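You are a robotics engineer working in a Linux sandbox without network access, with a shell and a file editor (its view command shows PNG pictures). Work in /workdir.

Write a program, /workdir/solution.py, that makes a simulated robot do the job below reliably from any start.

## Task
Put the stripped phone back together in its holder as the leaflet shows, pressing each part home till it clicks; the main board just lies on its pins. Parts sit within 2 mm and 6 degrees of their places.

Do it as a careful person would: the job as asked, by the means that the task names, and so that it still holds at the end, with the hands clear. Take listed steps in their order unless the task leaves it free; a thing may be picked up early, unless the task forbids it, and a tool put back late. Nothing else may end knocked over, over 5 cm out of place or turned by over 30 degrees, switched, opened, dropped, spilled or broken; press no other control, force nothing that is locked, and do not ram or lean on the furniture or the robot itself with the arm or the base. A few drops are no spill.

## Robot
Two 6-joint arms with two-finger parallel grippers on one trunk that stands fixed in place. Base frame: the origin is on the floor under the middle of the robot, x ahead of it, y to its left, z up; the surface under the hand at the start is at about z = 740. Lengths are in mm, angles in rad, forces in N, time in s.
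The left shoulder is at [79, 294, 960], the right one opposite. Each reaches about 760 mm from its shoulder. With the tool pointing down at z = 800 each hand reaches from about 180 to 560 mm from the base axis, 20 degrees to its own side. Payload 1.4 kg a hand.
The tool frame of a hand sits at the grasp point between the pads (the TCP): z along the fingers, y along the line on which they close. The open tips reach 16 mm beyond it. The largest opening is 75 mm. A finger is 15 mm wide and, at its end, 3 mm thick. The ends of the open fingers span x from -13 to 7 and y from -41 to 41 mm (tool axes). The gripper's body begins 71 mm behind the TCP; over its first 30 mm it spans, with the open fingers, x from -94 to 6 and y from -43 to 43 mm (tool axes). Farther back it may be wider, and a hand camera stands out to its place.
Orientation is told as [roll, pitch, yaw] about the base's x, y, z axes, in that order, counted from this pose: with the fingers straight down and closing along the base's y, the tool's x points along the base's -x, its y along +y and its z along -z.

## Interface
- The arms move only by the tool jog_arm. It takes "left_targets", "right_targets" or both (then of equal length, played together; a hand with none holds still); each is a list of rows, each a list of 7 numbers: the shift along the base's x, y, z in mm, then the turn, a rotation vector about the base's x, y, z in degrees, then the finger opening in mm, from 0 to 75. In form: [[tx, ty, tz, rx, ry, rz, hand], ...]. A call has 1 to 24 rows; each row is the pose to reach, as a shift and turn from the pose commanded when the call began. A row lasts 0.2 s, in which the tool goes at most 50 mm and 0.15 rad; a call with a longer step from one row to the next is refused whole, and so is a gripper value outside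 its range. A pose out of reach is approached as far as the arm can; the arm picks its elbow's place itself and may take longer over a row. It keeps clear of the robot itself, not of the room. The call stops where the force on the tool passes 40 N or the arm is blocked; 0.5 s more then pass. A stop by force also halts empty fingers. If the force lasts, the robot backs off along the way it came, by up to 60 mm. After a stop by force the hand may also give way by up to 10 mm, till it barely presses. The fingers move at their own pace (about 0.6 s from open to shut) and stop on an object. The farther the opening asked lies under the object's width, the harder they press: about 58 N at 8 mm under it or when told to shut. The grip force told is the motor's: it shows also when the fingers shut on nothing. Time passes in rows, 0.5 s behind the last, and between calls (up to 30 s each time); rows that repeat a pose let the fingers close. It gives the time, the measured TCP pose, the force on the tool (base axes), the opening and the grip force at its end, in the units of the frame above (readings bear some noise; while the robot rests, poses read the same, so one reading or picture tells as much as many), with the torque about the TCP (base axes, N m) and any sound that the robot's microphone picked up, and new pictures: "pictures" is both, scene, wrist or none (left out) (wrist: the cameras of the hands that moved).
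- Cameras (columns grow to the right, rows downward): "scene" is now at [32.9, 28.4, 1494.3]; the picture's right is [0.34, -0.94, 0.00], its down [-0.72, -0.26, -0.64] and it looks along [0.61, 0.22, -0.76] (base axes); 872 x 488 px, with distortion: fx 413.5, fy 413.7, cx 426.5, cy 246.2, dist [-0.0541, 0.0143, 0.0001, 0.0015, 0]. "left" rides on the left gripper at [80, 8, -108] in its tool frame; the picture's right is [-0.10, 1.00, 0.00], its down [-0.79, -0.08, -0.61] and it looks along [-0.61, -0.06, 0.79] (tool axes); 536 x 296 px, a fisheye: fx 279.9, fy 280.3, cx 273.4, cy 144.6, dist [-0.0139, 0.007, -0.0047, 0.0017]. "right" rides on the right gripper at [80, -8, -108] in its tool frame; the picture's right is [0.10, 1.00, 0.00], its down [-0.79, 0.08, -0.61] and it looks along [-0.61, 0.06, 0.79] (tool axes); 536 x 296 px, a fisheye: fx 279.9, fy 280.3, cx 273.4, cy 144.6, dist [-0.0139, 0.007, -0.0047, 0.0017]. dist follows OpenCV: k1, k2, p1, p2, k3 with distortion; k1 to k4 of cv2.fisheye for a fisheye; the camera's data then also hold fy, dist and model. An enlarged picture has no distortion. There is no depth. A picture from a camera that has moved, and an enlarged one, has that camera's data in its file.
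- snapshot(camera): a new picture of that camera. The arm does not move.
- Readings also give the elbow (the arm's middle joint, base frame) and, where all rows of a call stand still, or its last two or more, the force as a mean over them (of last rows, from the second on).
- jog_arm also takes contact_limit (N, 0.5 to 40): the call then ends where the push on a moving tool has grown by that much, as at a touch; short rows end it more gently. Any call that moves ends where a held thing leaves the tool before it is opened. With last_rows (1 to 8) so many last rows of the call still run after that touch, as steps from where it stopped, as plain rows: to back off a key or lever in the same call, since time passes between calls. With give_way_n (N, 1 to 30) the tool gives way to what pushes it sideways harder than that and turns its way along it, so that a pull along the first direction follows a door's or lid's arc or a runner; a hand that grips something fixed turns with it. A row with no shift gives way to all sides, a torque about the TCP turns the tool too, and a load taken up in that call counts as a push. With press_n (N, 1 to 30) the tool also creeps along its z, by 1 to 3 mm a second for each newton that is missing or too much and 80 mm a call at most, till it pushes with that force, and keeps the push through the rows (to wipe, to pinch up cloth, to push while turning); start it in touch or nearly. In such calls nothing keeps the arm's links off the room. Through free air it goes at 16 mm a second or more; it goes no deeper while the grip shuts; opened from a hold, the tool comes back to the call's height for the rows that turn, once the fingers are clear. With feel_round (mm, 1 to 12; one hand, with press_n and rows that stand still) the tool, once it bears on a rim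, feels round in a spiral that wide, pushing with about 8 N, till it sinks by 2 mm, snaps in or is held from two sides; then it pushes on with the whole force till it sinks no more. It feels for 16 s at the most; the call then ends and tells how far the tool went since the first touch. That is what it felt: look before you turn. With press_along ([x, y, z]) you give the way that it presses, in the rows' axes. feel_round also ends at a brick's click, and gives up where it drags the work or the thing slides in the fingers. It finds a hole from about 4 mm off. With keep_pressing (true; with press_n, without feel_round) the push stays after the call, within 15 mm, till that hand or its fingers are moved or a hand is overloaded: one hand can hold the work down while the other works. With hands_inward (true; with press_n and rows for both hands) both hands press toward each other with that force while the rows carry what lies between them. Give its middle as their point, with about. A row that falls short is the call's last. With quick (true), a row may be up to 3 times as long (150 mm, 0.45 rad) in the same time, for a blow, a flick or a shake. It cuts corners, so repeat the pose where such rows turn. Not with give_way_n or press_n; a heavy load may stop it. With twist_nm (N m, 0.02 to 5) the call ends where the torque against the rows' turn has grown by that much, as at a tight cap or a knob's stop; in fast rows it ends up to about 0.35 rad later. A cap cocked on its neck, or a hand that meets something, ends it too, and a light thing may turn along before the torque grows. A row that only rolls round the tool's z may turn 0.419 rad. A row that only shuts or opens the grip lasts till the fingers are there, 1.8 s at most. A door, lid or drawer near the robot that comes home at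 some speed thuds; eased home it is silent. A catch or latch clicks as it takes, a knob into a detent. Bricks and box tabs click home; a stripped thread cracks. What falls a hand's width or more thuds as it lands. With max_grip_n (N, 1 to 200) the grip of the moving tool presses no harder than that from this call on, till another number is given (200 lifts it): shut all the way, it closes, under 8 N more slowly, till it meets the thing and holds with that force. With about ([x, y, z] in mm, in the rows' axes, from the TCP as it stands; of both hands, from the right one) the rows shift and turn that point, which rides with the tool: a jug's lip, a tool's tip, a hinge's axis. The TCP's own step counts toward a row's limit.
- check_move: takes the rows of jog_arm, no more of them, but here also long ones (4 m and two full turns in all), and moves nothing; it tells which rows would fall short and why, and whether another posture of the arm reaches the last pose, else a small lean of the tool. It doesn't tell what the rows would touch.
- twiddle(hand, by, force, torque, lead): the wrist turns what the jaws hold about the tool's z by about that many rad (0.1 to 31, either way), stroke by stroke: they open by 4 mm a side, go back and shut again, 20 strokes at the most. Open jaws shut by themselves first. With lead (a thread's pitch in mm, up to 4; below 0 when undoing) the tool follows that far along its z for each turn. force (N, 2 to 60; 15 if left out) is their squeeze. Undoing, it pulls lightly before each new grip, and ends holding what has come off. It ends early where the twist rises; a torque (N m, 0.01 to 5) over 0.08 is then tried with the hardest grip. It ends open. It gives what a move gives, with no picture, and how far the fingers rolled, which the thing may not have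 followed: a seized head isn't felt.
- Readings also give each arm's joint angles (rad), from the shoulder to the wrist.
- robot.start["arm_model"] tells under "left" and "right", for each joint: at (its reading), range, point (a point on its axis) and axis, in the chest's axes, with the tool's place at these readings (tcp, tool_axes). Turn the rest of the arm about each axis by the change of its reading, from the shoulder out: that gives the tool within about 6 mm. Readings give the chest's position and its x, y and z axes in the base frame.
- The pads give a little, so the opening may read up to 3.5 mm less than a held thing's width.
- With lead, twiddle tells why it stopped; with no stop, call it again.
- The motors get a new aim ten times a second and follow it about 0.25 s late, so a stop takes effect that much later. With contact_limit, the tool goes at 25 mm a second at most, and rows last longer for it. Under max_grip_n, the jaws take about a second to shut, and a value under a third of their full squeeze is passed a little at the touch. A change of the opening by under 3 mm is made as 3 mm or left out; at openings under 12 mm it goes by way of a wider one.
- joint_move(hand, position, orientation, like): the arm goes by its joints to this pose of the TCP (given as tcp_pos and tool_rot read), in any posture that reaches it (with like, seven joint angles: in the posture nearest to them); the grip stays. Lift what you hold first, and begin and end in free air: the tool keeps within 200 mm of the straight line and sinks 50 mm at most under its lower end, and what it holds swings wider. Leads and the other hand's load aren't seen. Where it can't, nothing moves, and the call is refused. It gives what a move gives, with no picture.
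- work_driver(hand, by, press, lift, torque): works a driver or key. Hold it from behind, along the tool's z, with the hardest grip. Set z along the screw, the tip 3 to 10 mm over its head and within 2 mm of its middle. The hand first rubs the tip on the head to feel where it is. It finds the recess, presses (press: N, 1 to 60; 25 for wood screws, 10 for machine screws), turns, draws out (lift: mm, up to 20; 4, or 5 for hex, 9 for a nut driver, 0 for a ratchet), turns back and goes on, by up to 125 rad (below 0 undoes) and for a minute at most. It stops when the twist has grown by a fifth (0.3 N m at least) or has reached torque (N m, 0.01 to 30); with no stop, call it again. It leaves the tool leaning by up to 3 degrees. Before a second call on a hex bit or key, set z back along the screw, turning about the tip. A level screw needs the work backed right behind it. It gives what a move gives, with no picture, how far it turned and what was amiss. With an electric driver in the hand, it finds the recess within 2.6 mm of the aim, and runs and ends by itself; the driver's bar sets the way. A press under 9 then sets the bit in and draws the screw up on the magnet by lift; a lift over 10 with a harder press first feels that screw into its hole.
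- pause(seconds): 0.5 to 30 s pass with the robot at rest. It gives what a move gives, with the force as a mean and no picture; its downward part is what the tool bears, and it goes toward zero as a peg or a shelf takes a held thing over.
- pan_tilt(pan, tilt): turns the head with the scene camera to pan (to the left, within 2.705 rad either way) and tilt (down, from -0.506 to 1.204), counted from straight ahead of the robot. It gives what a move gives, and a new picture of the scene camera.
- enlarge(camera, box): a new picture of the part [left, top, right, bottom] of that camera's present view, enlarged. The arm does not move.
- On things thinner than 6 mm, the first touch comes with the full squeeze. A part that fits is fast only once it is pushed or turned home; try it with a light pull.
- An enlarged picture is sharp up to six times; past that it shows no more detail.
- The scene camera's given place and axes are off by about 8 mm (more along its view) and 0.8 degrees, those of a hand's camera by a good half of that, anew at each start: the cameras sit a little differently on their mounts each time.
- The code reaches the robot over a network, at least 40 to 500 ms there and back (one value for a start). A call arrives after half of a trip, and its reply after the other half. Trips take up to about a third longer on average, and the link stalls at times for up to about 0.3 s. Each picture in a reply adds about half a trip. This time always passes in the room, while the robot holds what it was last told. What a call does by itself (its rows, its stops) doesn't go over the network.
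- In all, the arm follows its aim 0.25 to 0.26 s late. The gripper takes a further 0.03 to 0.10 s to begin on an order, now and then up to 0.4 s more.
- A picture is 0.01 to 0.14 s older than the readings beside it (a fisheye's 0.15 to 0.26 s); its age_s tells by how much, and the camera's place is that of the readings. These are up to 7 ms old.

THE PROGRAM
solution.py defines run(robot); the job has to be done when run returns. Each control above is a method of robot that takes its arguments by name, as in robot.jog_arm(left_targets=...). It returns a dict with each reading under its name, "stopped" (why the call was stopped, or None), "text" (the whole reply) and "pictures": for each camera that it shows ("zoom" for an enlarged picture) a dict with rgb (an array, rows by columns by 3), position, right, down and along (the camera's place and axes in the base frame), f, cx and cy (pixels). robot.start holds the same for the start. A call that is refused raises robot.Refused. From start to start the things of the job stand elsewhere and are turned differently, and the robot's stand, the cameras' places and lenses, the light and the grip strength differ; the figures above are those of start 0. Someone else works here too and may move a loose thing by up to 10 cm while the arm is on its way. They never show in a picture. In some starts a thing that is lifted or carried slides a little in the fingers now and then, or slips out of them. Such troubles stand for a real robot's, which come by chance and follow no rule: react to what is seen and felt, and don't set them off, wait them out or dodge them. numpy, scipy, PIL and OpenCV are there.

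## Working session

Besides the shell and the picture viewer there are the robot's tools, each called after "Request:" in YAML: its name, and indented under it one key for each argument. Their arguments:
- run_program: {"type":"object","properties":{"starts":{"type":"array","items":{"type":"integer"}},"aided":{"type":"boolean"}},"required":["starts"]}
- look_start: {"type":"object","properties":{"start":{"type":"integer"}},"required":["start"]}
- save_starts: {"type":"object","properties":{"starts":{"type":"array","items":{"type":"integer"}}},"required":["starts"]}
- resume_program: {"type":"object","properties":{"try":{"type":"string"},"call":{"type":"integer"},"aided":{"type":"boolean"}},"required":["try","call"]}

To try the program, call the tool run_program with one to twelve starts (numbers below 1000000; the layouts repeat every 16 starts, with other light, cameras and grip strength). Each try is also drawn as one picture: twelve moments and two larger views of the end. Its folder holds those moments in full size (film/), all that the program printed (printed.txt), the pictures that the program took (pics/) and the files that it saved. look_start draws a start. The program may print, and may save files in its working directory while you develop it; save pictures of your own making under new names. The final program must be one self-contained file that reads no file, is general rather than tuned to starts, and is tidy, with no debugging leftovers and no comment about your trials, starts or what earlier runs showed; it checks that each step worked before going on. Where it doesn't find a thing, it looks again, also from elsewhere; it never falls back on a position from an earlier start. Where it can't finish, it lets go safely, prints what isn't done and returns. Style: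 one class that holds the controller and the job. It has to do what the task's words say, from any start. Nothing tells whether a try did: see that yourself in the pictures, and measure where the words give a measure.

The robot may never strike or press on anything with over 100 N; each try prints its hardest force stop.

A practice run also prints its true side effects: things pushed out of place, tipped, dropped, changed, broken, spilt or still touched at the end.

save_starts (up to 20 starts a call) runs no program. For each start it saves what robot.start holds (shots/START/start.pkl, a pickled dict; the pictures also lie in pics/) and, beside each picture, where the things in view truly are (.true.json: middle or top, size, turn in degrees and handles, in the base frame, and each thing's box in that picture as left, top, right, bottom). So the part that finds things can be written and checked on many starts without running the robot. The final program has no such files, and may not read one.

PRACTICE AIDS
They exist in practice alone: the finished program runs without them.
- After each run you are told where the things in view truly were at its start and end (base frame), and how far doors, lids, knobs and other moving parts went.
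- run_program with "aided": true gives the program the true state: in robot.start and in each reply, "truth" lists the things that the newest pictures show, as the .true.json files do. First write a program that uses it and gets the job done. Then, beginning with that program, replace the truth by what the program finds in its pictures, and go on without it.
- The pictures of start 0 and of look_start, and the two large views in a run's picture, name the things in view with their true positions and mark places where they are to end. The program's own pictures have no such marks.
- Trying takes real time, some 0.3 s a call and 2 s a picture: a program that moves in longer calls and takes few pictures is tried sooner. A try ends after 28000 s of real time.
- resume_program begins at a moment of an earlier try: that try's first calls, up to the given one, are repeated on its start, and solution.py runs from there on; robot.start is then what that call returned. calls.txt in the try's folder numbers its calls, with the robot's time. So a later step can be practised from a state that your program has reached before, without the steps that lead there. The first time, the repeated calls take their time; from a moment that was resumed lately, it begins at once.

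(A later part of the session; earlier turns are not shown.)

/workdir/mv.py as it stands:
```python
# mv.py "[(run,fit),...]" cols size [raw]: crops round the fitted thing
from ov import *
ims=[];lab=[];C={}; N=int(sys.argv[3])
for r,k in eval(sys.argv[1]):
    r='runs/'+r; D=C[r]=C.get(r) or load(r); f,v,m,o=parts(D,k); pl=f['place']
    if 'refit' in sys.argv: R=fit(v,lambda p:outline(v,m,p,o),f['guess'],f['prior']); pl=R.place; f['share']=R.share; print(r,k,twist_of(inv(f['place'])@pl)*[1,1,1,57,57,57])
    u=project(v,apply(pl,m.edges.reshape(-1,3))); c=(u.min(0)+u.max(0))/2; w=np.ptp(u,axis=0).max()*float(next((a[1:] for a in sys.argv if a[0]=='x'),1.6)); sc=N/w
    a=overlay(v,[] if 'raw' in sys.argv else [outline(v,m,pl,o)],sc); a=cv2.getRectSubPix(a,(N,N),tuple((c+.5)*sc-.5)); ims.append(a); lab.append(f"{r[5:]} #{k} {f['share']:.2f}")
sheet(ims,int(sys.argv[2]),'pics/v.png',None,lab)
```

```bash
cd /workdir && cat ev.sh x6.py x0.py; ./ev.sh 031_start66 160 334 | cut -c1-220 | head -120
```

```text
#!/bin/sh
# ev.sh run from to : events between calls, without holder fits
awk -v a=$2 -v b=$3 '{ if (match($0,/^\[[0-9]+/)) n=substr($0,2,RLENGTH-1)+0; if (n>=a && n<=b) print }' runs/$1/notes.txt | grep -v -- "-- step" | sed 's/ sd \[.*//; s/cpu .*//; s/ [0-9]*s\] */] /'


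class X(Dev):
    """Every part is first dropped or laid aside."""
    MODES = {'earpiece': 0.3, 'camera': 0.1, 'charging port': 0.5, 'motor': 0.3, 'loudspeaker': 0.1, 'main board': 0.3, 'shield': 0.3, 'battery': 0.3, 'back cover': 0.3}
    def deliver(s, arm):
        name = arm.load.name; seen = s.__dict__.setdefault('seen', set())
        if name in seen: return super().deliver(arm)
        seen.add(name); mode = s.MODES.get(name, 'aside')
        s.note('=====', name, mode)
        if mode == 'aside': return s.set_aside(arm)
        start = s.tool(arm); end = PARTS[name].seat @ s.plan.tool
        tool = start.copy(); tool[:3, 3] += mode * (end[:3, 3] - start[:3, 3])
        s.travel(arm, s.raised(arm, s.nearest(arm, tool, 0), SAFE if mode else 0))
        place = s.tool(arm) @ arm.load.place; arm.load = None
        s.set_fingers(arm, s.width(arm) + 4); s.set_fingers(arm, 0)
        s.note('DROPPED', twist_of(place), s.true(name))
        s.lose(name, place)


def run(robot):
    import sys
    out = sys.stdout; sys.stdout = open('notes.txt', 'w')
    job = X(robot)
    try: job.run()
    except Exception: traceback.print_exc(file=sys.stdout)
    finally:
        job.save(); sys.stdout.close(); sys.stdout = out
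        print(*open('notes.txt').read().splitlines()[-2:], sep='\n')


def run(robot):
    import sys
    out = sys.stdout; sys.stdout = open('notes.txt', 'w')
    job = Dev(robot)
    try: job.run()
    except Exception: traceback.print_exc(file=sys.stdout)
    finally:
        job.save(); sys.stdout.close(); sys.stdout = out
        print(*open('notes.txt').read().splitlines()[-2:], sep='\n')
[161] lined 3 [1.0 1.8 6.7 1.0 0.1 -0.1]
[162] down [0.1 -0.1 -0.6 0.5 0.5 -0.1] [-3.5, 1.6, 4.9]
[163] HEARD snap
[163] force [-7.75, 4.88, 17.88] [-2, 138, 42, 81, -62, 6]
[165] PLAN charging port right 0 10 0.25 from [107.7 9.3 -22.5 -0.0 0.0 -67.5] to [0.0 -52.0 0.0 0.0 0.0 0.0] 
[170] fit#37 charging port 0.99 143 [1.1 2.2 -0.1 0.4 -0.1 -2.4]
[173] lined 3 [-5.9 0.0 12.1 0.4 1.8 0.6]
[176] lined 3 [-0.0 0.5 0.7 0.6 1.0 -0.1]
[178] gripped [(15.5, 5.2), (14.9, 20.1)] [-0.1 0.5 0.8 0.6 1.0 -0.2]
[178] ===== charging port 0.50
[181] DROPPED [46.7 -7.1 36.0 3.6 6.1 -69.4] (true [532.0, -95.0, 749.0] 176.00 180 [746.0, 752.0])
[184] fit#38 H 0.87 411 [0.6 -6.2 5.8 -0.4 -0.4 -0.4]
[186] FOUND charging port [69.9 0.5 -30.0 0.0 0.0 172.5] (true [532.0, -95.0, 749.0] 176.00 180 [746.0, 752.0])
[186] PLAN charging port right 270 14 0.34 from [69.9 0.5 -30.0 0.0 0.0 172.5] to [80.0 0.0 -30.5 0.0 0.0 20.0] 
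[189] fit#39 charging port 0.53 99 [-4.9 -0.5 4.2 0.7 12.4 4.7]
[189] fit#40 charging port 0.39 93 [0.1 -1.6 -1.9 -2.6 0.4 4.1]
[189] fit#41 charging port 0.58 113 [4.4 -5.3 5.4 -0.9 -12.7 -3.1]
[189] fit#42 charging port 0.58 113 [-3.6 -5.4 5.5 0.2 12.8 4.4]
[189] fit#43 charging port 0.31 114 [5.8 -3.0 -1.8 -6.5 -4.1 2.3]
[189] fit#44 charging port 0.32 114 [5.7 2.9 -1.4 7.0 -6.0 -2.7]
[189] fit#45 charging port 0.59 114 [1.8 -0.0 0.9 -0.0 -28.4 -0.0]
[189] fit#46 charging port 0.38 128 [-2.8 -0.0 -0.3 -0.6 -1.3 -0.3]
[189] fit#47 charging port 0.44 81 [0.1 -6.8 -4.7 -5.9 0.1 -0.2]
[189] fit#48 charging port 0.58 113 [0.7 0.0 0.5 0.0 -0.0 0.1]
[189] fit#49 charging port 0.39 94 [-0.1 6.6 -4.6 4.6 -0.1 -0.3]
[189] fit#50 charging port 0.59 114 [0.1 0.0 -0.1 0.0 -0.2 0.0]
With the charging port: it is not where it was.
[192] fit#51 H 0.87 411 [0.6 -6.1 5.8 -0.4 -0.4 -0.4]
[194] FOUND charging port [69.9 0.5 -30.0 0.0 0.0 172.5] (true [532.0, -95.0, 749.0] 176.00 180 [746.0, 752.0])
[194] PLAN charging port right 180 10 0.34 from [69.9 0.5 -30.0 0.0 0.0 172.5] to [80.0 0.0 -30.5 0.0 0.0 -60.0] 
[197] fit#52 charging port 0.00 0 [-0.0 0.0 0.0 0.0 0.0 0.0]
[197] fit#53 charging port 0.00 0 [0.0 -0.0 0.0 -0.0 0.0 -0.0]
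[197] fit#54 charging port 0.00 0 [-0.0 -0.0 0.0 -0.0 0.0 -0.0]
[197] fit#55 charging port 0.57 92 [-3.4 -5.0 -0.6 0.4 1.0 3.6]
[197] fit#56 charging port 0.17 63 [2.0 -1.4 0.1 10.7 2.5 -3.6]
[197] fit#57 charging port 0.57 94 [-1.2 3.5 -0.5 28.6 11.7 3.0]
[197] fit#58 charging port 0.59 115 [1.8 0.2 0.1 1.8 -0.0 0.1]
[197] fit#59 charging port 0.53 88 [-2.7 -0.0 0.9 0.2 5.3 -0.1]
[197] fit#60 charging port 0.00 0 [0.0 0.0 0.0 0.0 0.0 -0.0]
[197] fit#61 charging port 0.58 105 [0.7 -0.0 -0.7 -0.4 -9.8 -0.0]
[197] fit#62 charging port 0.00 0 [0.0 -0.0 0.0 0.0 -0.0 0.0]
[197] fit#63 charging port 0.64 106 [-0.6 0.0 -0.5 0.1 11.8 0.2]
[197] PLAN charging port right 90 18 0.47 from [71.1 1.2 -31.1 11.0 9.3 -93.2] to [0.0 -52.0 0.0 0.0 0.0 0.0] 
[200] fit#64 charging port 0.62 142 [1.3 -0.5 0.1 0.5 0.3 -0.9]
[201] fit#65 charging port 0.58 73 [-0.3 -0.5 -1.7 -0.0 1.2 -0.6]
[201] fit#66 charging port 0.72 40 [0.3 -10.2 -5.7 0.2 -0.3 0.4]
[201] fit#67 charging port 0.57 76 [-5.3 -4.3 -1.0 0.8 13.7 -0.7]
[201] fit#68 charging port 0.55 73 [6.2 -4.2 -1.1 -0.3 -13.8 -0.5]
[201] fit#69 charging port 0.29 72 [0.5 -1.2 1.4 3.3 2.9 -2.8]
[201] fit#70 charging port 0.58 78 [-1.6 3.5 -0.8 27.9 0.6 0.2]
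[201] fit#71 charging port 0.44 95 [1.9 -0.0 -2.1 0.8 -7.3 -0.4]
[201] fit#72 charging port 0.63 84 [-3.7 -0.1 1.3 -0.9 13.0 1.1]
[201] fit#73 charging port 0.48 50 [-0.7 7.4 -6.4 -3.6 1.3 1.4]
[201] fit#74 charging port 0.55 73 [0.3 0.0 -0.3 0.4 -0.2 0.1]
[201] fit#75 charging port 0.72 39 [0.6 -6.8 -6.0 4.0 -1.9 2.1]
[201] fit#76 charging port 0.59 76 [0.3 0.1 -0.8 0.9 15.8 -0.7]
With the charging port: it is not where it was.
[204] fit#77 H 0.86 414 [0.0 -6.5 6.5 -0.4 -0.5 -0.4]
[206] FOUND charging port [46.7 -7.1 -17.4 0.0 0.0 -69.5] (true [532.0, -95.0, 749.0] 176.00 180 [746.0, 752.0])
[206] PLAN charging port right 0 10 0.65 from [46.7 -7.1 -17.4 0.0 0.0 -69.5] to [0.0 -52.0 0.0 0.0 0.0 0.0] 
[209] fit#78 charging port 0.21 82 [-1.9 0.6 1.3 -25.3 21.3 -0.8]
[209] fit#79 charging port 0.54 108 [-4.4 7.3 -12.6 -0.4 0.0 -1.6]
[209] fit#80 charging port 0.00 0 [0.0 -0.0 0.0 -0.0 0.0 0.0]
[209] fit#81 charging port 0.00 0 [0.0 0.0 0.0 0.0 -0.0 -0.0]
[209] fit#82 charging port 0.36 111 [-0.1 -2.3 -1.3 -12.4 -10.2 -3.2]
[209] fit#83 charging port 0.27 55 [0.1 0.7 0.7 8.6 14.7 3.8]
[209] fit#84 charging port 0.46 87 [3.2 2.0 -2.0 0.3 -28.5 0.1]
[209] fit#85 charging port 0.48 88 [-4.5 1.6 -0.6 1.0 27.8 -0.7]
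[209] fit#86 charging port 0.48 97 [-3.5 -1.2 3.9 4.6 12.6 4.6]
[209] fit#87 charging port 0.48 75 [0.4 -0.9 -1.1 0.2 -0.1 0.3]
[209] fit#88 charging port 0.50 94 [3.5 1.2 3.9 -4.4 -12.6 4.4]
[209] fit#89 charging port 0.41 85 [-0.5 1.0 -1.2 -0.0 0.0 0.2]
With the charging port: it is not where it was.
[212] fit#90 H 0.86 414 [1.1 -6.1 5.6 -0.5 -0.2 -0.4]
[214] FOUND charging port [69.8 1.3 -30.0 0.0 0.0 172.5] (true [532.0, -95.0, 749.0] 176.00 180 [746.0, 752.0])
[214] PLAN charging port right 270 14 0.34 from [69.8 1.3 -30.0 0.0 0.0 172.5] to [80.0 0.0 -30.5 0.0 0.0 20.0] 
[217] fit#91 charging port 0.51 102 [-5.7 -0.0 4.1 0.4 13.2 4.8]
[217] fit#92 charging port 0.39 92 [0.1 -1.1 -2.2 0.6 0.4 4.2]
[217] fit#93 charging port 0.58 113 [3.7 -5.0 5.2 -1.4 -13.2 -2.6]
[217] fit#94 charging port 0.58 113 [-3.2 -5.7 5.8 0.5 13.4 4.8]
[217] fit#95 charging port 0.32 106 [5.8 -2.8 -1.7 -8.1 -6.2 2.6]
[217] fit#96 charging port 0.36 108 [5.8 3.1 -1.4 6.9 -6.2 -2.9]
[217] fit#97 charging port 0.59 114 [2.1 -0.0 0.9 -0.0 -28.6 0.0]
[217] fit#98 charging port 0.33 121 [-2.8 -0.2 -0.1 -4.3 0.2 -2.1]
[217] fit#99 charging port 0.46 83 [0.2 -6.9 -4.9 -7.2 0.4 -0.4]
[217] fit#100 charging port 0.59 114 [0.3 0.0 0.2 0.0 0.2 0.1]
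[217] fit#101 charging port 0.41 99 [-0.2 6.7 -4.9 5.4 -0.2 -0.4]
[217] fit#102 charging port 0.59 114 [0.3 0.0 -0.2 -0.0 -0.3 0.0]
With the charging port: it is not where it was.
[220] fit#103 H 0.86 415 [0.6 -6.3 6.2 -0.5 -0.4 -0.4]
[222] FOUND charging port [46.7 -7.1 -17.4 0.0 0.0 -69.5] (true [532.0, -95.0, 749.0] 176.00 180 [746.0, 752.0])
[222] PLAN charging port right 0 10 0.65 from [46.7 -7.1 -17.4 0.0 0.0 -69.5] to [0.0 -52.0 0.0 0.0 0.0 0.0] 
[225] fit#104 charging port 0.30 80 [-3.3 2.7 -1.0 -24.8 20.7 -3.9]
[225] fit#105 charging port 0.52 105 [-4.0 6.6 -12.3 -0.4 0.1 -1.4]
[225] fit#106 charging port 0.00 0 [-0.0 -0.0 0.0 0.0 -0.0 0.0]
[225] fit#107 charging port 0.32 102 [2.0 -7.8 -8.6 -11.9 0.4 -4.5]
[225] fit#108 charging port 0.47 97 [-1.4 -2.0 -4.1 -22.7 0.5 0.1]
[225] fit#109 charging port 0.43 61 [0.0 3.0 1.6 3.6 4.4 9.2]
[225] fit#110 charging port 0.40 83 [3.2 2.0 -2.1 -0.6 -28.2 0.3]
[225] fit#111 charging port 0.45 88 [-3.6 1.0 -0.2 5.8 24.3 -4.4]
[225] fit#112 charging port 0.54 104 [-3.6 -1.3 4.2 4.6 13.0 4.6]
[225] fit#113 charging port 0.52 84 [0.5 -0.9 -1.2 0.1 -0.3 0.3]
[225] fit#114 charging port 0.55 104 [3.6 1.3 4.2 -4.7 -13.0 4.6]
[225] fit#115 charging port 0.55 106 [1.6 0.4 1.3 -0.0 -0.4 0.1]
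With the charging port: it is not where it was.
[228] fit#116 H 0.86 414 [-0.0 -6.5 6.5 -0.4 -0.5 -0.4]
[230] FOUND charging port [70.0 0.5 -30.0 0.0 0.0 172.5] (true [532.0, -95.0, 749.0] 176.00 180 [746.0, 752.0])
[230] PLAN charging port right 270 14 0.34 from [70.0 0.5 -30.0 0.0 0.0 172.5] to [80.0 0.0 -30.5 0.0 0.0 20.0] 
[233] fit#117 charging port 0.52 100 [-5.0 -0.3 4.6 0.7 13.3 5.1]
[233] fit#118 charging port 0.42 88 [-0.3 -2.1 -1.6 2.5 0.2 3.9]
[233] fit#119 charging port 0.34 83 [-2.7 -5.0 4.2 1.2 5.8 5.3]
[233] fit#120 charging port 0.58 113 [4.3 -5.6 5.6 -1.3 -13.7 -2.7]
[233] fit#121 charging port 0.36 103 [-5.4 -3.0 -1.3 -7.1 6.3 -3.2]
[233] fit#122 charging port 0.32 117 [-5.6 2.8 -1.6 7.7 6.0 2.6]
[233] fit#123 charging port 0.37 131 [3.2 0.2 0.8 2.1 -0.1 -0.9]
[233] fit#124 charging port 0.59 114 [-1.6 0.0 0.9 0.0 28.5 0.1]
[233] fit#125 charging port 0.40 97 [-0.2 6.0 -4.2 -0.2 -0.0 -0.2]
[233] fit#126 charging port 0.55 104 [-1.0 -0.0 0.8 0.0 0.1 0.2]
[233] fit#127 charging port 0.48 83 [0.2 -6.4 -4.6 -4.3 0.2 -0.4]
[233] fit#128 charging port 0.59 114 [-0.1 -0.0 -0.0 0.0 0.2 0.0]
```

```bash
cd /workdir && python3 mv.py "[('031_start66',48),('031_start66',50),('031_start66',58),('031_start66',64)]" 4 400 raw; ./ev.sh 031_start67 484 620 | cut -c1-220 | head -90
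```

```text
[484] fit#126 H 0.87 645 [-0.6 0.1 0.4 -0.1 0.0 0.1]
[484] fit#127 main board 0.95 121 [-0.0 -0.5 -1.1 -1.2 0.0 -0.2]
[484] INSPECTED [-0.0 0.5 -0.2 -1.2 0.0 -0.0] (0.52 0.40) (true [559.0, -25.0, 781.0] -90.00 0 [779.0, 783.0])
[484] PLAN shield left 0 34 0.80 from [-104.4 6.0 -22.5 0.0 -0.0 30.0] to [0.0 28.0 4.0 0.0 0.0 0.0] 
[489] fit#128 shield 0.88 150 [-2.4 -1.5 -0.4 0.3 0.3 2.1]
[489] lined 0 [4.9 2.1 16.1 -0.2 -1.6 -2.5]
[493] lined 4 [1.0 -0.9 0.4 -2.6 -1.8 -1.0]
[495] gripped [(29.8, 6.2), (29.4, 20.8)] [1.0 -0.9 0.5 -2.6 -1.8 -1.1]
[495] ===== shield 0.30
[498] DROPPED [-63.8 25.3 38.8 4.3 -6.1 30.4] (true [556.0, 40.0, 748.0] 13.00 0 [746.0, 750.0])
[501] fit#129 H 0.79 515 [0.8 -14.3 17.0 -0.1 0.1 0.2]
[503] FOUND shield [-64.0 25.8 -30.0 0.0 0.0 -75.0] (true [556.0, 40.0, 748.0] 13.00 0 [746.0, 750.0])
[503] PLAN shield left 0 42 9.24 from [-64.0 25.8 -30.0 0.0 0.0 -75.0] to [0.0 28.0 4.0 0.0 0.0 0.0] 
[506] fit#130 shield 0.67 61 [1.1 2.9 -1.4 -9.9 -0.7 -3.2]
[506] fit#131 shield 0.96 54 [-0.3 -4.2 -1.0 -0.9 0.1 -1.4]
[506] fit#132 shield 0.59 29 [1.7 0.3 -1.6 8.1 8.1 1.8]
[506] fit#133 shield 0.38 82 [-1.8 -4.8 9.2 -11.1 -0.6 -1.6]
[506] fit#134 shield 0.95 55 [-0.0 -0.2 0.1 -0.0 0.0 0.1]
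[510] lined 4 [-5.9 2.8 19.8 1.1 1.8 1.2]
[514] lined 4 [-2.1 0.9 6.5 0.2 1.4 0.6]
[515] down [-0.6 1.8 4.0 0.7 0.9 0.3] [-6.8, 3.4, 8.4]
[520] gripped [(36.0, 0.1), (36.0, 0.1)] [-5.4 3.7 16.2 1.5 2.0 0.4]
With the shield: the fingers did not take it squarely.
[520] PLAN shield left 0 42 8.58 from [-64.6 24.8 -30.5 0.0 0.0 -76.3] to [0.0 28.0 4.0 0.0 0.0 0.0] 
[523] fit#135 shield 0.98 101 [-0.3 0.3 -0.9 -0.3 -0.3 -0.4]
[525] lined 2 [-4.4 2.8 13.9 1.6 2.0 0.5]
[530] lined 5 [-3.6 0.1 6.7 0.5 1.7 1.1]
[531] down [-1.6 1.7 4.3 0.9 1.3 0.7] [-5.7, 3.1, 8.2]
[536] gripped [(36.0, 0.0), (36.0, 0.1)] [-6.8 4.0 18.3 1.8 2.6 0.7]
With the shield: the fingers did not take it squarely.
[536] PLAN shield left 0 42 8.72 from [-64.4 25.1 -30.5 -0.1 -0.0 -76.7] to [0.0 28.0 4.0 0.0 0.0 0.0] 
[539] fit#136 shield 0.98 104 [0.7 0.6 -0.2 -0.1 -0.0 -0.0]
[541] lined 2 [-3.8 0.6 12.1 0.8 0.8 0.2]
[543] lined 2 [-2.3 1.3 7.9 1.1 0.4 0.1]
[544] down [-0.4 2.5 4.8 1.7 -0.2 -0.2] [-7.1, 3.3, 7.7]
[549] gripped [(36.0, 0.1), (36.0, 0.0)] [-5.2 4.1 14.8 2.3 0.9 -0.2]
With the shield: the fingers did not take it squarely.
[549] PLAN shield left 0 42 9.96 from [-63.9 24.7 -30.5 -0.1 -0.0 -76.7] to [0.0 28.0 4.0 0.0 0.0 0.0] 
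[552] fit#137 shield 1.00 105 [0.4 0.1 -0.0 -0.2 -0.0 0.0]
[555] lined 3 [-4.8 2.0 13.4 0.3 1.2 1.1]
[557] lined 2 [-2.6 0.8 7.1 0.2 0.8 0.5]
[558] down [-1.0 1.7 4.5 0.7 0.2 0.2] [-5.2, 3.4, 7.9]
[563] gripped [(36.0, 0.1), (36.0, 0.0)] [-6.7 2.3 15.0 1.4 1.4 0.5]
With the shield: the fingers did not take it squarely.
[563] PLAN shield left 0 42 10.34 from [-63.8 24.5 -30.5 -0.2 0.0 -76.7] to [0.0 28.0 4.0 0.0 0.0 0.0] 
[566] fit#138 shield 1.00 104 [-0.8 -0.1 -0.6 0.1 -0.0 0.0]
[568] lined 2 [-4.3 2.8 11.3 1.3 0.9 0.1]
[571] lined 3 [-3.6 1.5 7.8 -0.9 1.9 0.6]
[572] down [-2.1 1.9 5.2 -0.4 1.1 0.3] [-8.4, 4.3, 8.2]
[577] gripped [(36.2, 0.2), (36.2, 0.0)] [-8.9 2.6 16.6 0.5 2.5 0.7]
With the shield: the fingers did not take it squarely.
[577] PLAN shield left 0 42 9.84 from [-64.0 24.9 -30.6 -0.2 -0.0 -76.7] to [0.0 28.0 4.0 0.0 0.0 0.0] 
[580] fit#139 shield 0.96 107 [-0.9 -1.3 -0.5 -0.1 -0.1 0.1]
[580] lined 0 [-4.1 2.6 14.4 0.5 1.5 0.3]
[582] lined 2 [-2.1 1.5 7.2 0.1 1.2 -0.3]
[583] down [-0.5 2.4 4.2 0.7 0.4 -0.7] [-9.7, 3.8, 7.9]
[588] gripped [(36.0, 0.1), (36.0, 0.1)] [-4.5 4.6 15.6 1.5 1.3 -0.5]
With the shield: the fingers did not take it squarely.
[588] PLAN shield left 0 42 7.48 from [-64.9 25.3 -30.6 -0.2 -0.0 -76.6] to [0.0 28.0 4.0 0.0 0.0 0.0] 
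[591] fit#140 shield 0.99 140 [1.0 0.6 0.2 0.2 0.1 -0.0]
[593] lined 2 [-5.7 3.2 14.7 1.3 1.1 -0.1]
[596] lined 3 [-3.4 1.7 7.4 0.2 0.8 0.1]
[597] down [-1.6 2.6 4.3 0.8 -0.0 -0.3] [-6.8, 3.0, 7.7]
[602] gripped [(36.2, 0.1), (36.2, 0.1)] [-6.9 3.9 16.1 1.5 1.2 -0.1]
With the shield: the fingers did not take it squarely.
[602] PLAN shield left 0 42 8.69 from [-64.4 24.8 -30.6 -0.1 -0.0 -76.6] to [0.0 28.0 4.0 0.0 0.0 0.0] 
[605] fit#141 shield 0.98 102 [-0.2 0.6 -0.1 -0.2 -0.1 -0.1]
[607] lined 2 [-5.5 2.9 18.5 2.0 1.3 -0.3]
[611] lined 4 [-2.5 1.3 6.9 1.6 0.4 -0.6]
[612] down [-0.6 2.0 3.5 2.3 -0.3 -1.0] [-7.5, 3.4, 8.1]
[617] gripped [(36.0, 0.0), (36.0, 0.1)] [-4.8 2.8 13.2 2.8 0.4 -0.8]
With the shield: the fingers did not take it squarely.
[617] PLAN shield left 0 42 9.61 from [-64.1 25.0 -30.6 -0.2 -0.0 -76.7] to [0.0 28.0 4.0 0.0 0.0 0.0] 
[620] fit#142 shield 0.98 106 [0.8 0.4 -0.5 -0.1 -0.0 -0.1]
```

View /workdir/pics/v.png

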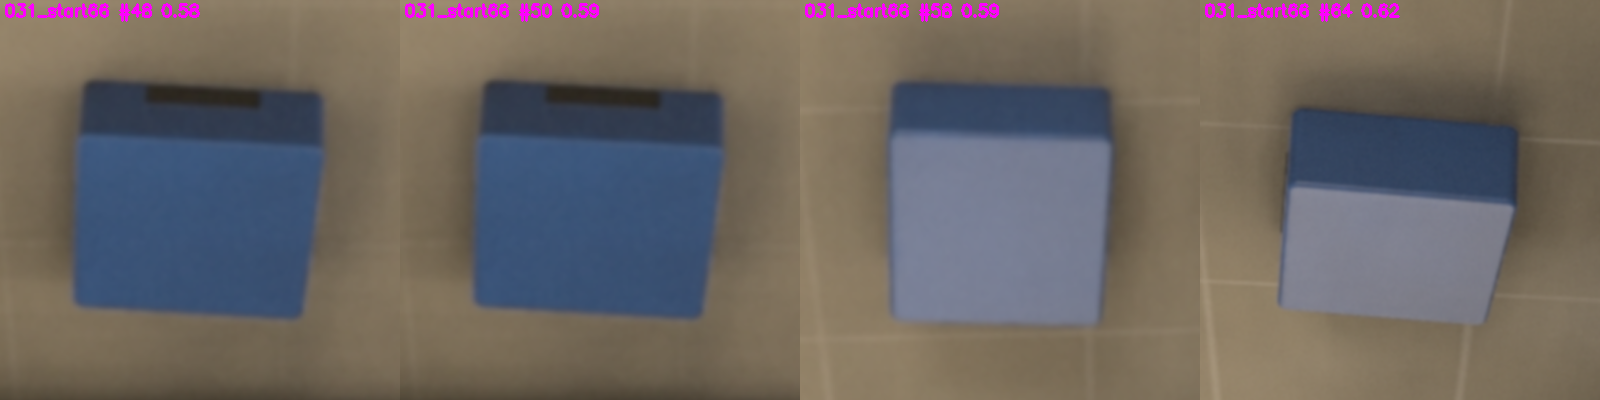

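```bash
cd /workdir && cat p1.py
```

```text
"""Put the stripped phone back together in its holder.

All poses are 4 x 4 matrices in the phone's own axes: the origin in the middle of its floor, X across
it, Y toward its camera end, Z up. Lengths are in mm, angles in rad, forces in N.
"""
import itertools
from contextlib import suppress
from types import SimpleNamespace as Record

import cv2
import numpy as np
from numpy.linalg import LinAlgError, inv, norm, solve
from scipy.spatial import ConvexHull
from scipy.spatial.transform import Rotation


# ---------------------------------------------------------------------------------------- geometry

def pose(x=0.0, y=0.0, z=0.0, yaw=0.0):
    return motion([x, y, z, 0, 0, yaw])


def motion(twist):
    """The pose that a shift and a rotation vector describe."""
    matrix = np.eye(4)
    matrix[:3, :3] = cv2.Rodrigues(np.array(twist[3:], float))[0]
    matrix[:3, 3] = twist[:3]
    return matrix


def twist_of(matrix):
    return np.r_[matrix[:3, 3], Rotation.from_matrix(matrix[:3, :3]).as_rotvec()]


def axes_at(axes, place):
    matrix = np.eye(4)
    matrix[:3, :3] = np.transpose(axes)
    matrix[:3, 3] = place
    return matrix


def apply(matrix, points):
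    return np.asarray(points) @ matrix[:3, :3].T + matrix[:3, 3]


def yaw_of(matrix):
    return np.arctan2(matrix[1, 0], matrix[0, 0])


def tilt_of(matrix):
    return np.arccos(np.clip(matrix[2, 2], -1, 1))


def levelled(matrix, z):
    return pose(*matrix[:2, 3], z, yaw_of(matrix))


def apart(first, second):
    """The level distance between two poses."""
    return norm(first[:2, 3] - second[:2, 3])


def differ(first, second, spread):
    """Whether two poses lie farther apart than that covariance explains."""
    twist = twist_of(inv(first) @ second)
    return twist @ solve(spread, twist) > 18


def slopes(function, size, step=1e-3):
    """The value of a function at zero, and its Jacobian there."""
    value = function(np.zeros(size))
    return value, np.array([(function(d) - value) / step for d in step * np.eye(size)]).T


def variances(*deviations):
    return np.diag(np.square(deviations))


def carried(spread, matrix):
    """The covariance of a twist about the axes of a pose, told in the axes in which that pose is given."""
    slope = slopes(lambda twist: twist_of(matrix @ motion(twist) @ inv(matrix)), 6, 1e-6)[1]
    return slope @ spread @ slope.T


def ramp(start, end, steps):
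    return [start + (end - start) * k / steps for k in range(1, steps + 1)]


def rect(x, y, width, length):
    return np.array([[-1, -1], [1, -1], [1, 1], [-1, 1]]) * [width / 2, length / 2] + [x, y]


def disc(x, y, radius, sides=20):
    angles = np.arange(sides) * 2 * np.pi / sides
    return np.c_[np.cos(angles), np.sin(angles)] * radius * (1 + 3.3 / sides ** 2) + [x, y]


def stack(*layers):
    """The corners of a convex solid from outlines, each followed by its height."""
    return np.vstack([np.c_[outline, np.full(len(outline), z)] for outline, z in zip(layers[::2], layers[1::2])])


def prism(outline, low, high):
    return stack(outline, low, outline, high)


def mark(outline, z):
    """Something printed or stuck on a face at that height."""
    return prism(outline, z - 0.1, z + 0.01)


def rounded(x, y, width, length, radius):
    turns = np.pi + (np.arange(4)[:, None] * 2 + np.arange(3)).ravel() * np.pi / 4
    core = np.repeat(rect(x, y, width - 2 * radius, length - 2 * radius), 3, axis=0)
    return core + radius * np.c_[np.cos(turns), np.sin(turns)]


def pebble(x, y, width, length, low, high, edge, corner):
    """A box whose upper edges and upright corners are rounded with these radii."""
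    return np.vstack([stack(rounded(x, y, width - 2 * inset, length - 2 * inset, corner - inset), z)
                      for inset, z in ((0, low), (0, high - edge), (0.3 * edge, high - 0.3 * edge), (edge, high))])


def walls(x, y, width, length, section):
    """Four walls round an opening; their section is given as (distance outward, height)."""
    rings = np.array([stack(rect(x, y, width + 2 * out, length + 2 * out), z) for out, z in section])
    return [(rings[:, [k, (k + 1) % 4]].reshape(-1, 3), "dark") for k in range(4)]


def build(*solids, shade=0.4):
    """A model, for tracing rays and edges, from convex solids given as (corners, material).
    shade: how much darker its sides look than its top."""
    planes, edges, owners, feet = [], [], [], []
    for index, (corners, _) in enumerate(solids):
        faces = ConvexHull(corners).equations
        faces = faces[np.unique(faces.round(5) + 0.0, axis=0, return_index=True)[1]]
        on_face = (np.abs(corners @ faces[:, :3].T + faces[:, 3]) < 1e-5).astype(int)
        ends = corners[np.argwhere(np.triu(on_face @ on_face.T >= 2, 1))]
        low, high = corners[:, 2].min(), corners[:, 2].max()
        if high - low < 0.2:
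            ends = ends[ends[:, :, 2].min(1) == high]
        planes.append(faces)
        edges.append(ends)
        owners += [index] * len(ends)
        feet.append((ends[:, :, 2].max(1) == low) & (high - low > 1))
    return Record(planes=np.vstack(planes).astype(np.float32), edges=np.vstack(edges), owners=np.array(owners),
                  feet=np.concatenate(feet), firsts=np.cumsum([0] + [len(p) for p in planes[:-1]]),
                  materials=np.array([list(COLOURS).index(material) for _, material in solids]), shade=shade,
                  solids=solids)


def joined(scene):
    """One model from (model, pose) pairs."""
    return build(*[(apply(place, corners), material) for model, place in scene for corners, material in model.solids],
                 shade=0)


def trace(model, origins, rays):
    """How far along each ray the model is met, which of its solids, and how level the face is there."""
    toward = rays.astype(np.float32) @ model.planes[:, :3].T
    toward[np.abs(toward) < 1e-9] = 1e-9
    reach = -(origins.astype(np.float32) @ model.planes[:, :3].T + model.planes[:, 3]) / toward
    enter = np.maximum.reduceat(np.where(toward < 0, reach, -1e9), model.firsts, axis=1)
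    leave = np.minimum.reduceat(np.where(toward > 0, reach, 1e9), model.firsts, axis=1)
    enter[(enter > leave) | (enter < 0)] = 1e6
    depth = enter.min(1)
    level = model.planes[np.abs(reach - depth[:, None]).argmin(1), 2] if model.shade else np.ones(len(rays))
    return depth, enter.argmin(1), level


def gap(model, points):
    """About how far the nearest of the points is outside the model."""
    beyond = points @ model.planes[:, :3].T + model.planes[:, 3]
    return np.maximum.reduceat(beyond, model.firsts, axis=1).min()


def tones(rgb):
    """Brightness and two hues on a logarithmic scale, so that their steps hardly depend on the light."""
    mix = np.array([[1 / 3, 1 / 3, 1 / 3], [2, 0, -2], [-2, 4, -2]], np.float32)
    return np.log(np.maximum(rgb, 0) + 15, dtype=np.float32) @ mix.T


def pixels(image, points):
    points = points.astype(np.float32)
    return cv2.remap(image, points[..., 0], points[..., 1], cv2.INTER_CUBIC, borderMode=cv2.BORDER_REPLICATE)


# ------------------------------------------------------------------------------ the phone, the hand

COLOURS = dict(mat=(150, 137, 112), table=(141, 139, 129), metal=(170, 170, 168), steel=(170, 170, 168),
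               dark=(66, 65, 65), grey=(85, 85, 88), white=(212, 206, 194), strip=(190, 122, 52), pink=(200, 140, 152),
               blue=(70, 100, 160), green=(65, 112, 82), gold=(160, 124, 46), yellow=(212, 180, 90),
               orange=(194, 104, 57), hand=(70, 69, 68))
MATERIALS = np.array(list(COLOURS))
TONES = tones(np.array(list(COLOURS.values())))
SHINY = np.isin(MATERIALS, ["metal", "steel"])

MAT = -30.5
STAND = MAT + 8
WALL = [(0, 0), (0, 2.1), (0.5, 2.75), (1.15, 2.75), (1.15, 0)]


def part(size, seat, solids, grip=3.5, back=0.0, mouth=2.5, turns=1, clicks=True):
    """size: of the body; seat: its foot's place in the phone; grip: how far the fingertips reach below its top;
    back: how far behind its middle they take it; mouth: how far over the seat it finds its guides;
    turns: how many ways round it fits (0: any)."""
    return Record(size=np.array(size, float), seat=pose(*seat), model=build(*solids), grip=grip, back=back,
                  mouth=mouth, turns=turns, clicks=clicks)


def module(width, length, material):
    return pebble(0, 0, width, length, 0.1, 6, 0.42, 0.75), material


# In the order of the leaflet.
PARTS = {
    "earpiece": part((20, 11, 6), (13, 53.5, 0), [
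        module(20, 11, "white"), (mark(rect(0, 2.15, 14.05, 3.55), 6), "dark"),
        (mark(rect(0, -3.5, 12.1, 3.3), 6), "strip")]),
    "camera": part((18, 16, 6), (-15, 51, 0), [
        module(18, 16, "metal"), (prism(disc(0, 2, 4.9), 6, 7.4), "dark"),
        (mark(disc(0, 2, 2.25), 7.4), "blue"), (mark(rect(0, -6.1, 12.1, 3.35), 6), "strip")]),
    "charging port": part((16, 15, 6), (0, -52, 0), [
        module(16, 15, "blue"), (mark(rect(0, -3.3, 7.9, 7.5), 6.2), "metal"),
        (mark(rect(0, 5.4, 12.15, 3.3), 6), "strip")]),
    "motor": part((12, 12, 6), (-17.5, -52, 0), [
        (stack(disc(0, 0, 5.2), 0, disc(0, 0, 6), 0.62, disc(0, 0, 6), 5.63, disc(0, 0, 5.68), 6), "gold"),
        (mark(disc(0, 0, 4.23), 6.17), "dark")], turns=0),
    "loudspeaker": part((14, 17, 6), (17.5, -51, 0), [
        module(14, 17, "dark"), (mark(rect(0, -1.75, 10.1, 9.6), 6.1), "metal"),
        (mark(rect(0, -1.75, 7.6, 7.05), 6.12), "grey"), (mark(rect(0, 6.4, 10.2, 3.3), 6), "strip")]),
    "main board": part((48, 22, 1.6), (0, 28, 2.4), [
        (prism(rect(0, 0, 48, 21.9), -0.3, 1.6), "green"),
        (stack(rect(0, 0, 27, 15), 1.6, rect(0, 0, 27, 15), 2.7, rect(0, 0, 25.2, 12.6), 3.9), "dark"),
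        (mark(rect(-20.1, -4, 6, 10.3), 1.6), "white")], grip=2.9, mouth=4.2, clicks=False),
    "shield": part((30, 18, 4), (0, 28, 4), [(prism(rounded(0, 0, 29.9, 18, 0.85), 0.25, 3.85), "metal")],
                   grip=3.6, back=-1.5, mouth=2, turns=2),
    "battery": part((44, 52, 7), (0, -13, 0), [
        (pebble(0, 0, 44, 52, 0, 7, 0.4, 0.8), "dark"), (mark(rect(0, 19.05, 42.3, 3.25), 7), "yellow"),
        (mark(rect(0, 23.5, 20.25, 3.3), 7), "strip"), (mark(rect(-6.3, -19.05, 21.1, 6.25), 7), "white")],
        grip=4.2),
    "back cover": part((58, 128, 10), (0, 0, 0), [
        (pebble(0, 0, 58, 128, 0.6, 10, 1.1, 2.75), "orange"), (prism(rect(0, -64, 8.65, 0.03), 3.1, 5.9), "dark"),
        *[(mark(disc(x, y, 0.6, 6), 10), "grey") for x in (14, 17, 20) for y in (-55, -52, -49)],
        (mark(disc(-15, 53, 7), 10), "dark"), (mark(disc(-2, 53, 1.95, 12), 10), "white")],
        grip=6.5, back=14),
}

HOLDER = Record(size=np.array([100.0, 164, 0]), turns=1, model=build(
    (pebble(0, 0, 100, 164, MAT, -17.4, 0.4, 5.2), "dark"),
    (pebble(0, 0, 58, 128, -6, -0.05, 0.7, 2.7), "dark"),
    (prism(rect(0, 0, 51.6, 120.4), -4, 0), "metal"),
    *[(mark(rect(*gap), 0), "dark") for gap in ((17.5, -40.75, 16.6, 1.5), (-9.75, -52, 1.5, 16))],
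    *[(prism(rect(0, y, 31.3, 11.8), -17.4, -2), "metal") for y in (-70, 70)],
    *[(mark(disc(x, y, 0.9, 6), -0.7), "dark") for x in (-9, 9) for y in (-70, 70)],
    *walls(0, 0, 51.6, 124.3, [(0, 0), (0, 2.5), (0.7, 2.5), (2.05, 0)]),
    *[wall for name in ("camera", "earpiece", "charging port", "loudspeaker", "motor", "battery")
      for wall in walls(*PARTS[name].seat[:2, 3], *PARTS[name].size[:2] + 0.55, WALL)],
    *[(mark(rect(x, y, width, 3.25), 0), "strip") for x, y, width in [
        (-15, 45.5, 14.15), (13, 50.35, 16.25), (0, 10.6, 20.1), (0, -46.95, 12.15), (17.5, -44.95, 10.1)]],
    (prism(rect(0, 28, 12, 12), 0, 2.25), "pink"),
    *[(prism(rect(x, 28.7, 7, 18.6), 0, 2.4), "steel") for x in (-20.5, 20.5)],
    *[(stack(disc(x, y, 1.3, 8), 2.4, disc(x, y, 1.3, 8), 5.35, disc(x, y, 0.4, 8), 7.4), "steel")
      for x, y in ((-20, 34), (20, 25))], shade=0))

BENCH = build((prism(rect(0, 0, 520, 240), MAT - 6, MAT), "mat"),
              (prism(rect(0, 0, 2000, 2000), MAT - 50, MAT - 6), "table"), shade=0)

# The finger on the tool's +y side, from its pad's plane: its solids, and the stretches of its outline that the
# hand's camera sees, each with a number of points.
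FINGER = build(
    (np.array([[6.5, 0, 16.2], [-5.2, 0, 16.2], [6.5, 3.2, 16.2], [-5.2, 3.2, 16.2],
               [6.5, 0, -12], [-31, 0, -12], [6.5, 8, -12], [-31, 8, -12]]), "hand"),
    (np.array([[6.5, 0, -12], [-31, 0, -12], [6.5, 8, -12], [-31, 8, -12],
               [6.5, 0, -71], [-86, 0, -71], [6.5, 38, -71], [-86, 38, -71]]), "hand"))
FINGER_OUTLINE = [((5.74, 6.8, -6), (5.79, 3.08, 14.99), 14), ((6.31, 2.28, 15.23), (6.46, 1.31, 15.32), 3),
                  ((6.38, 0.1, 16.05), (-3, 0.06, 16.2), 10), ((-6, 0.04, 15.15), (-22, 0.18, -2.45), 12),
                  ((-22, 0.36, -2.23), (-40, 1.51, -22.49), 8)]
PALM = build((prism(rect(-44, 0, 100, 86), -110, -71), "hand"))
PAD = np.array([(x, 0, z) for x in np.arange(6.4, -24, -0.5) for z in np.arange(16.1, 0, -0.5)
                if x > min(-8.2, -4.7 - 0.91 * (16.1 - z))])
FINGER_POINTS = np.vstack([np.linspace(a, b, 12) for a, b in FINGER.edges] + [[[-8.2, 0, 16.2], [-8.2, 3.2, 16.2]]])
WRIST_POINTS = np.array([*itertools.product((-94, 6), (-43, 43), (-71, -101)),
                         *itertools.product((60, 100), (-28, 0, 28), (-92, -135))])
MIRROR = np.diag([1.0, -1, 1, 1])
DOWN = axes_at([[0, -1, 0], [-1, 0, 0], [0, 0, -1]], [0, 0, 0])


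def hand_scene(tool, opening):
    finger = pose(y=opening / 2)
    return [(FINGER, tool @ finger), (FINGER, tool @ MIRROR @ finger), (PALM, tool)]


def hand_points(opening):
    finger = FINGER_POINTS + [0, opening / 2, 0]
    return np.vstack([finger, finger * [1, -1, 1], WRIST_POINTS])


def fingers_at(place, turn, lean, depth):
    """The tool's pose with its pads that deep below a place, turned about the vertical and leaning forward."""
    tool = pose(yaw=turn) @ motion([0, 0, 0, lean, 0, 0]) @ DOWN
    pad = apply(tool, PAD)
    lowest = pad[:, 2].min()
    tool[:3, 3] = -np.r_[pad[pad[:, 2] <= lowest + depth, :2].mean(0), lowest + depth]
    return pose(*place) @ tool
```

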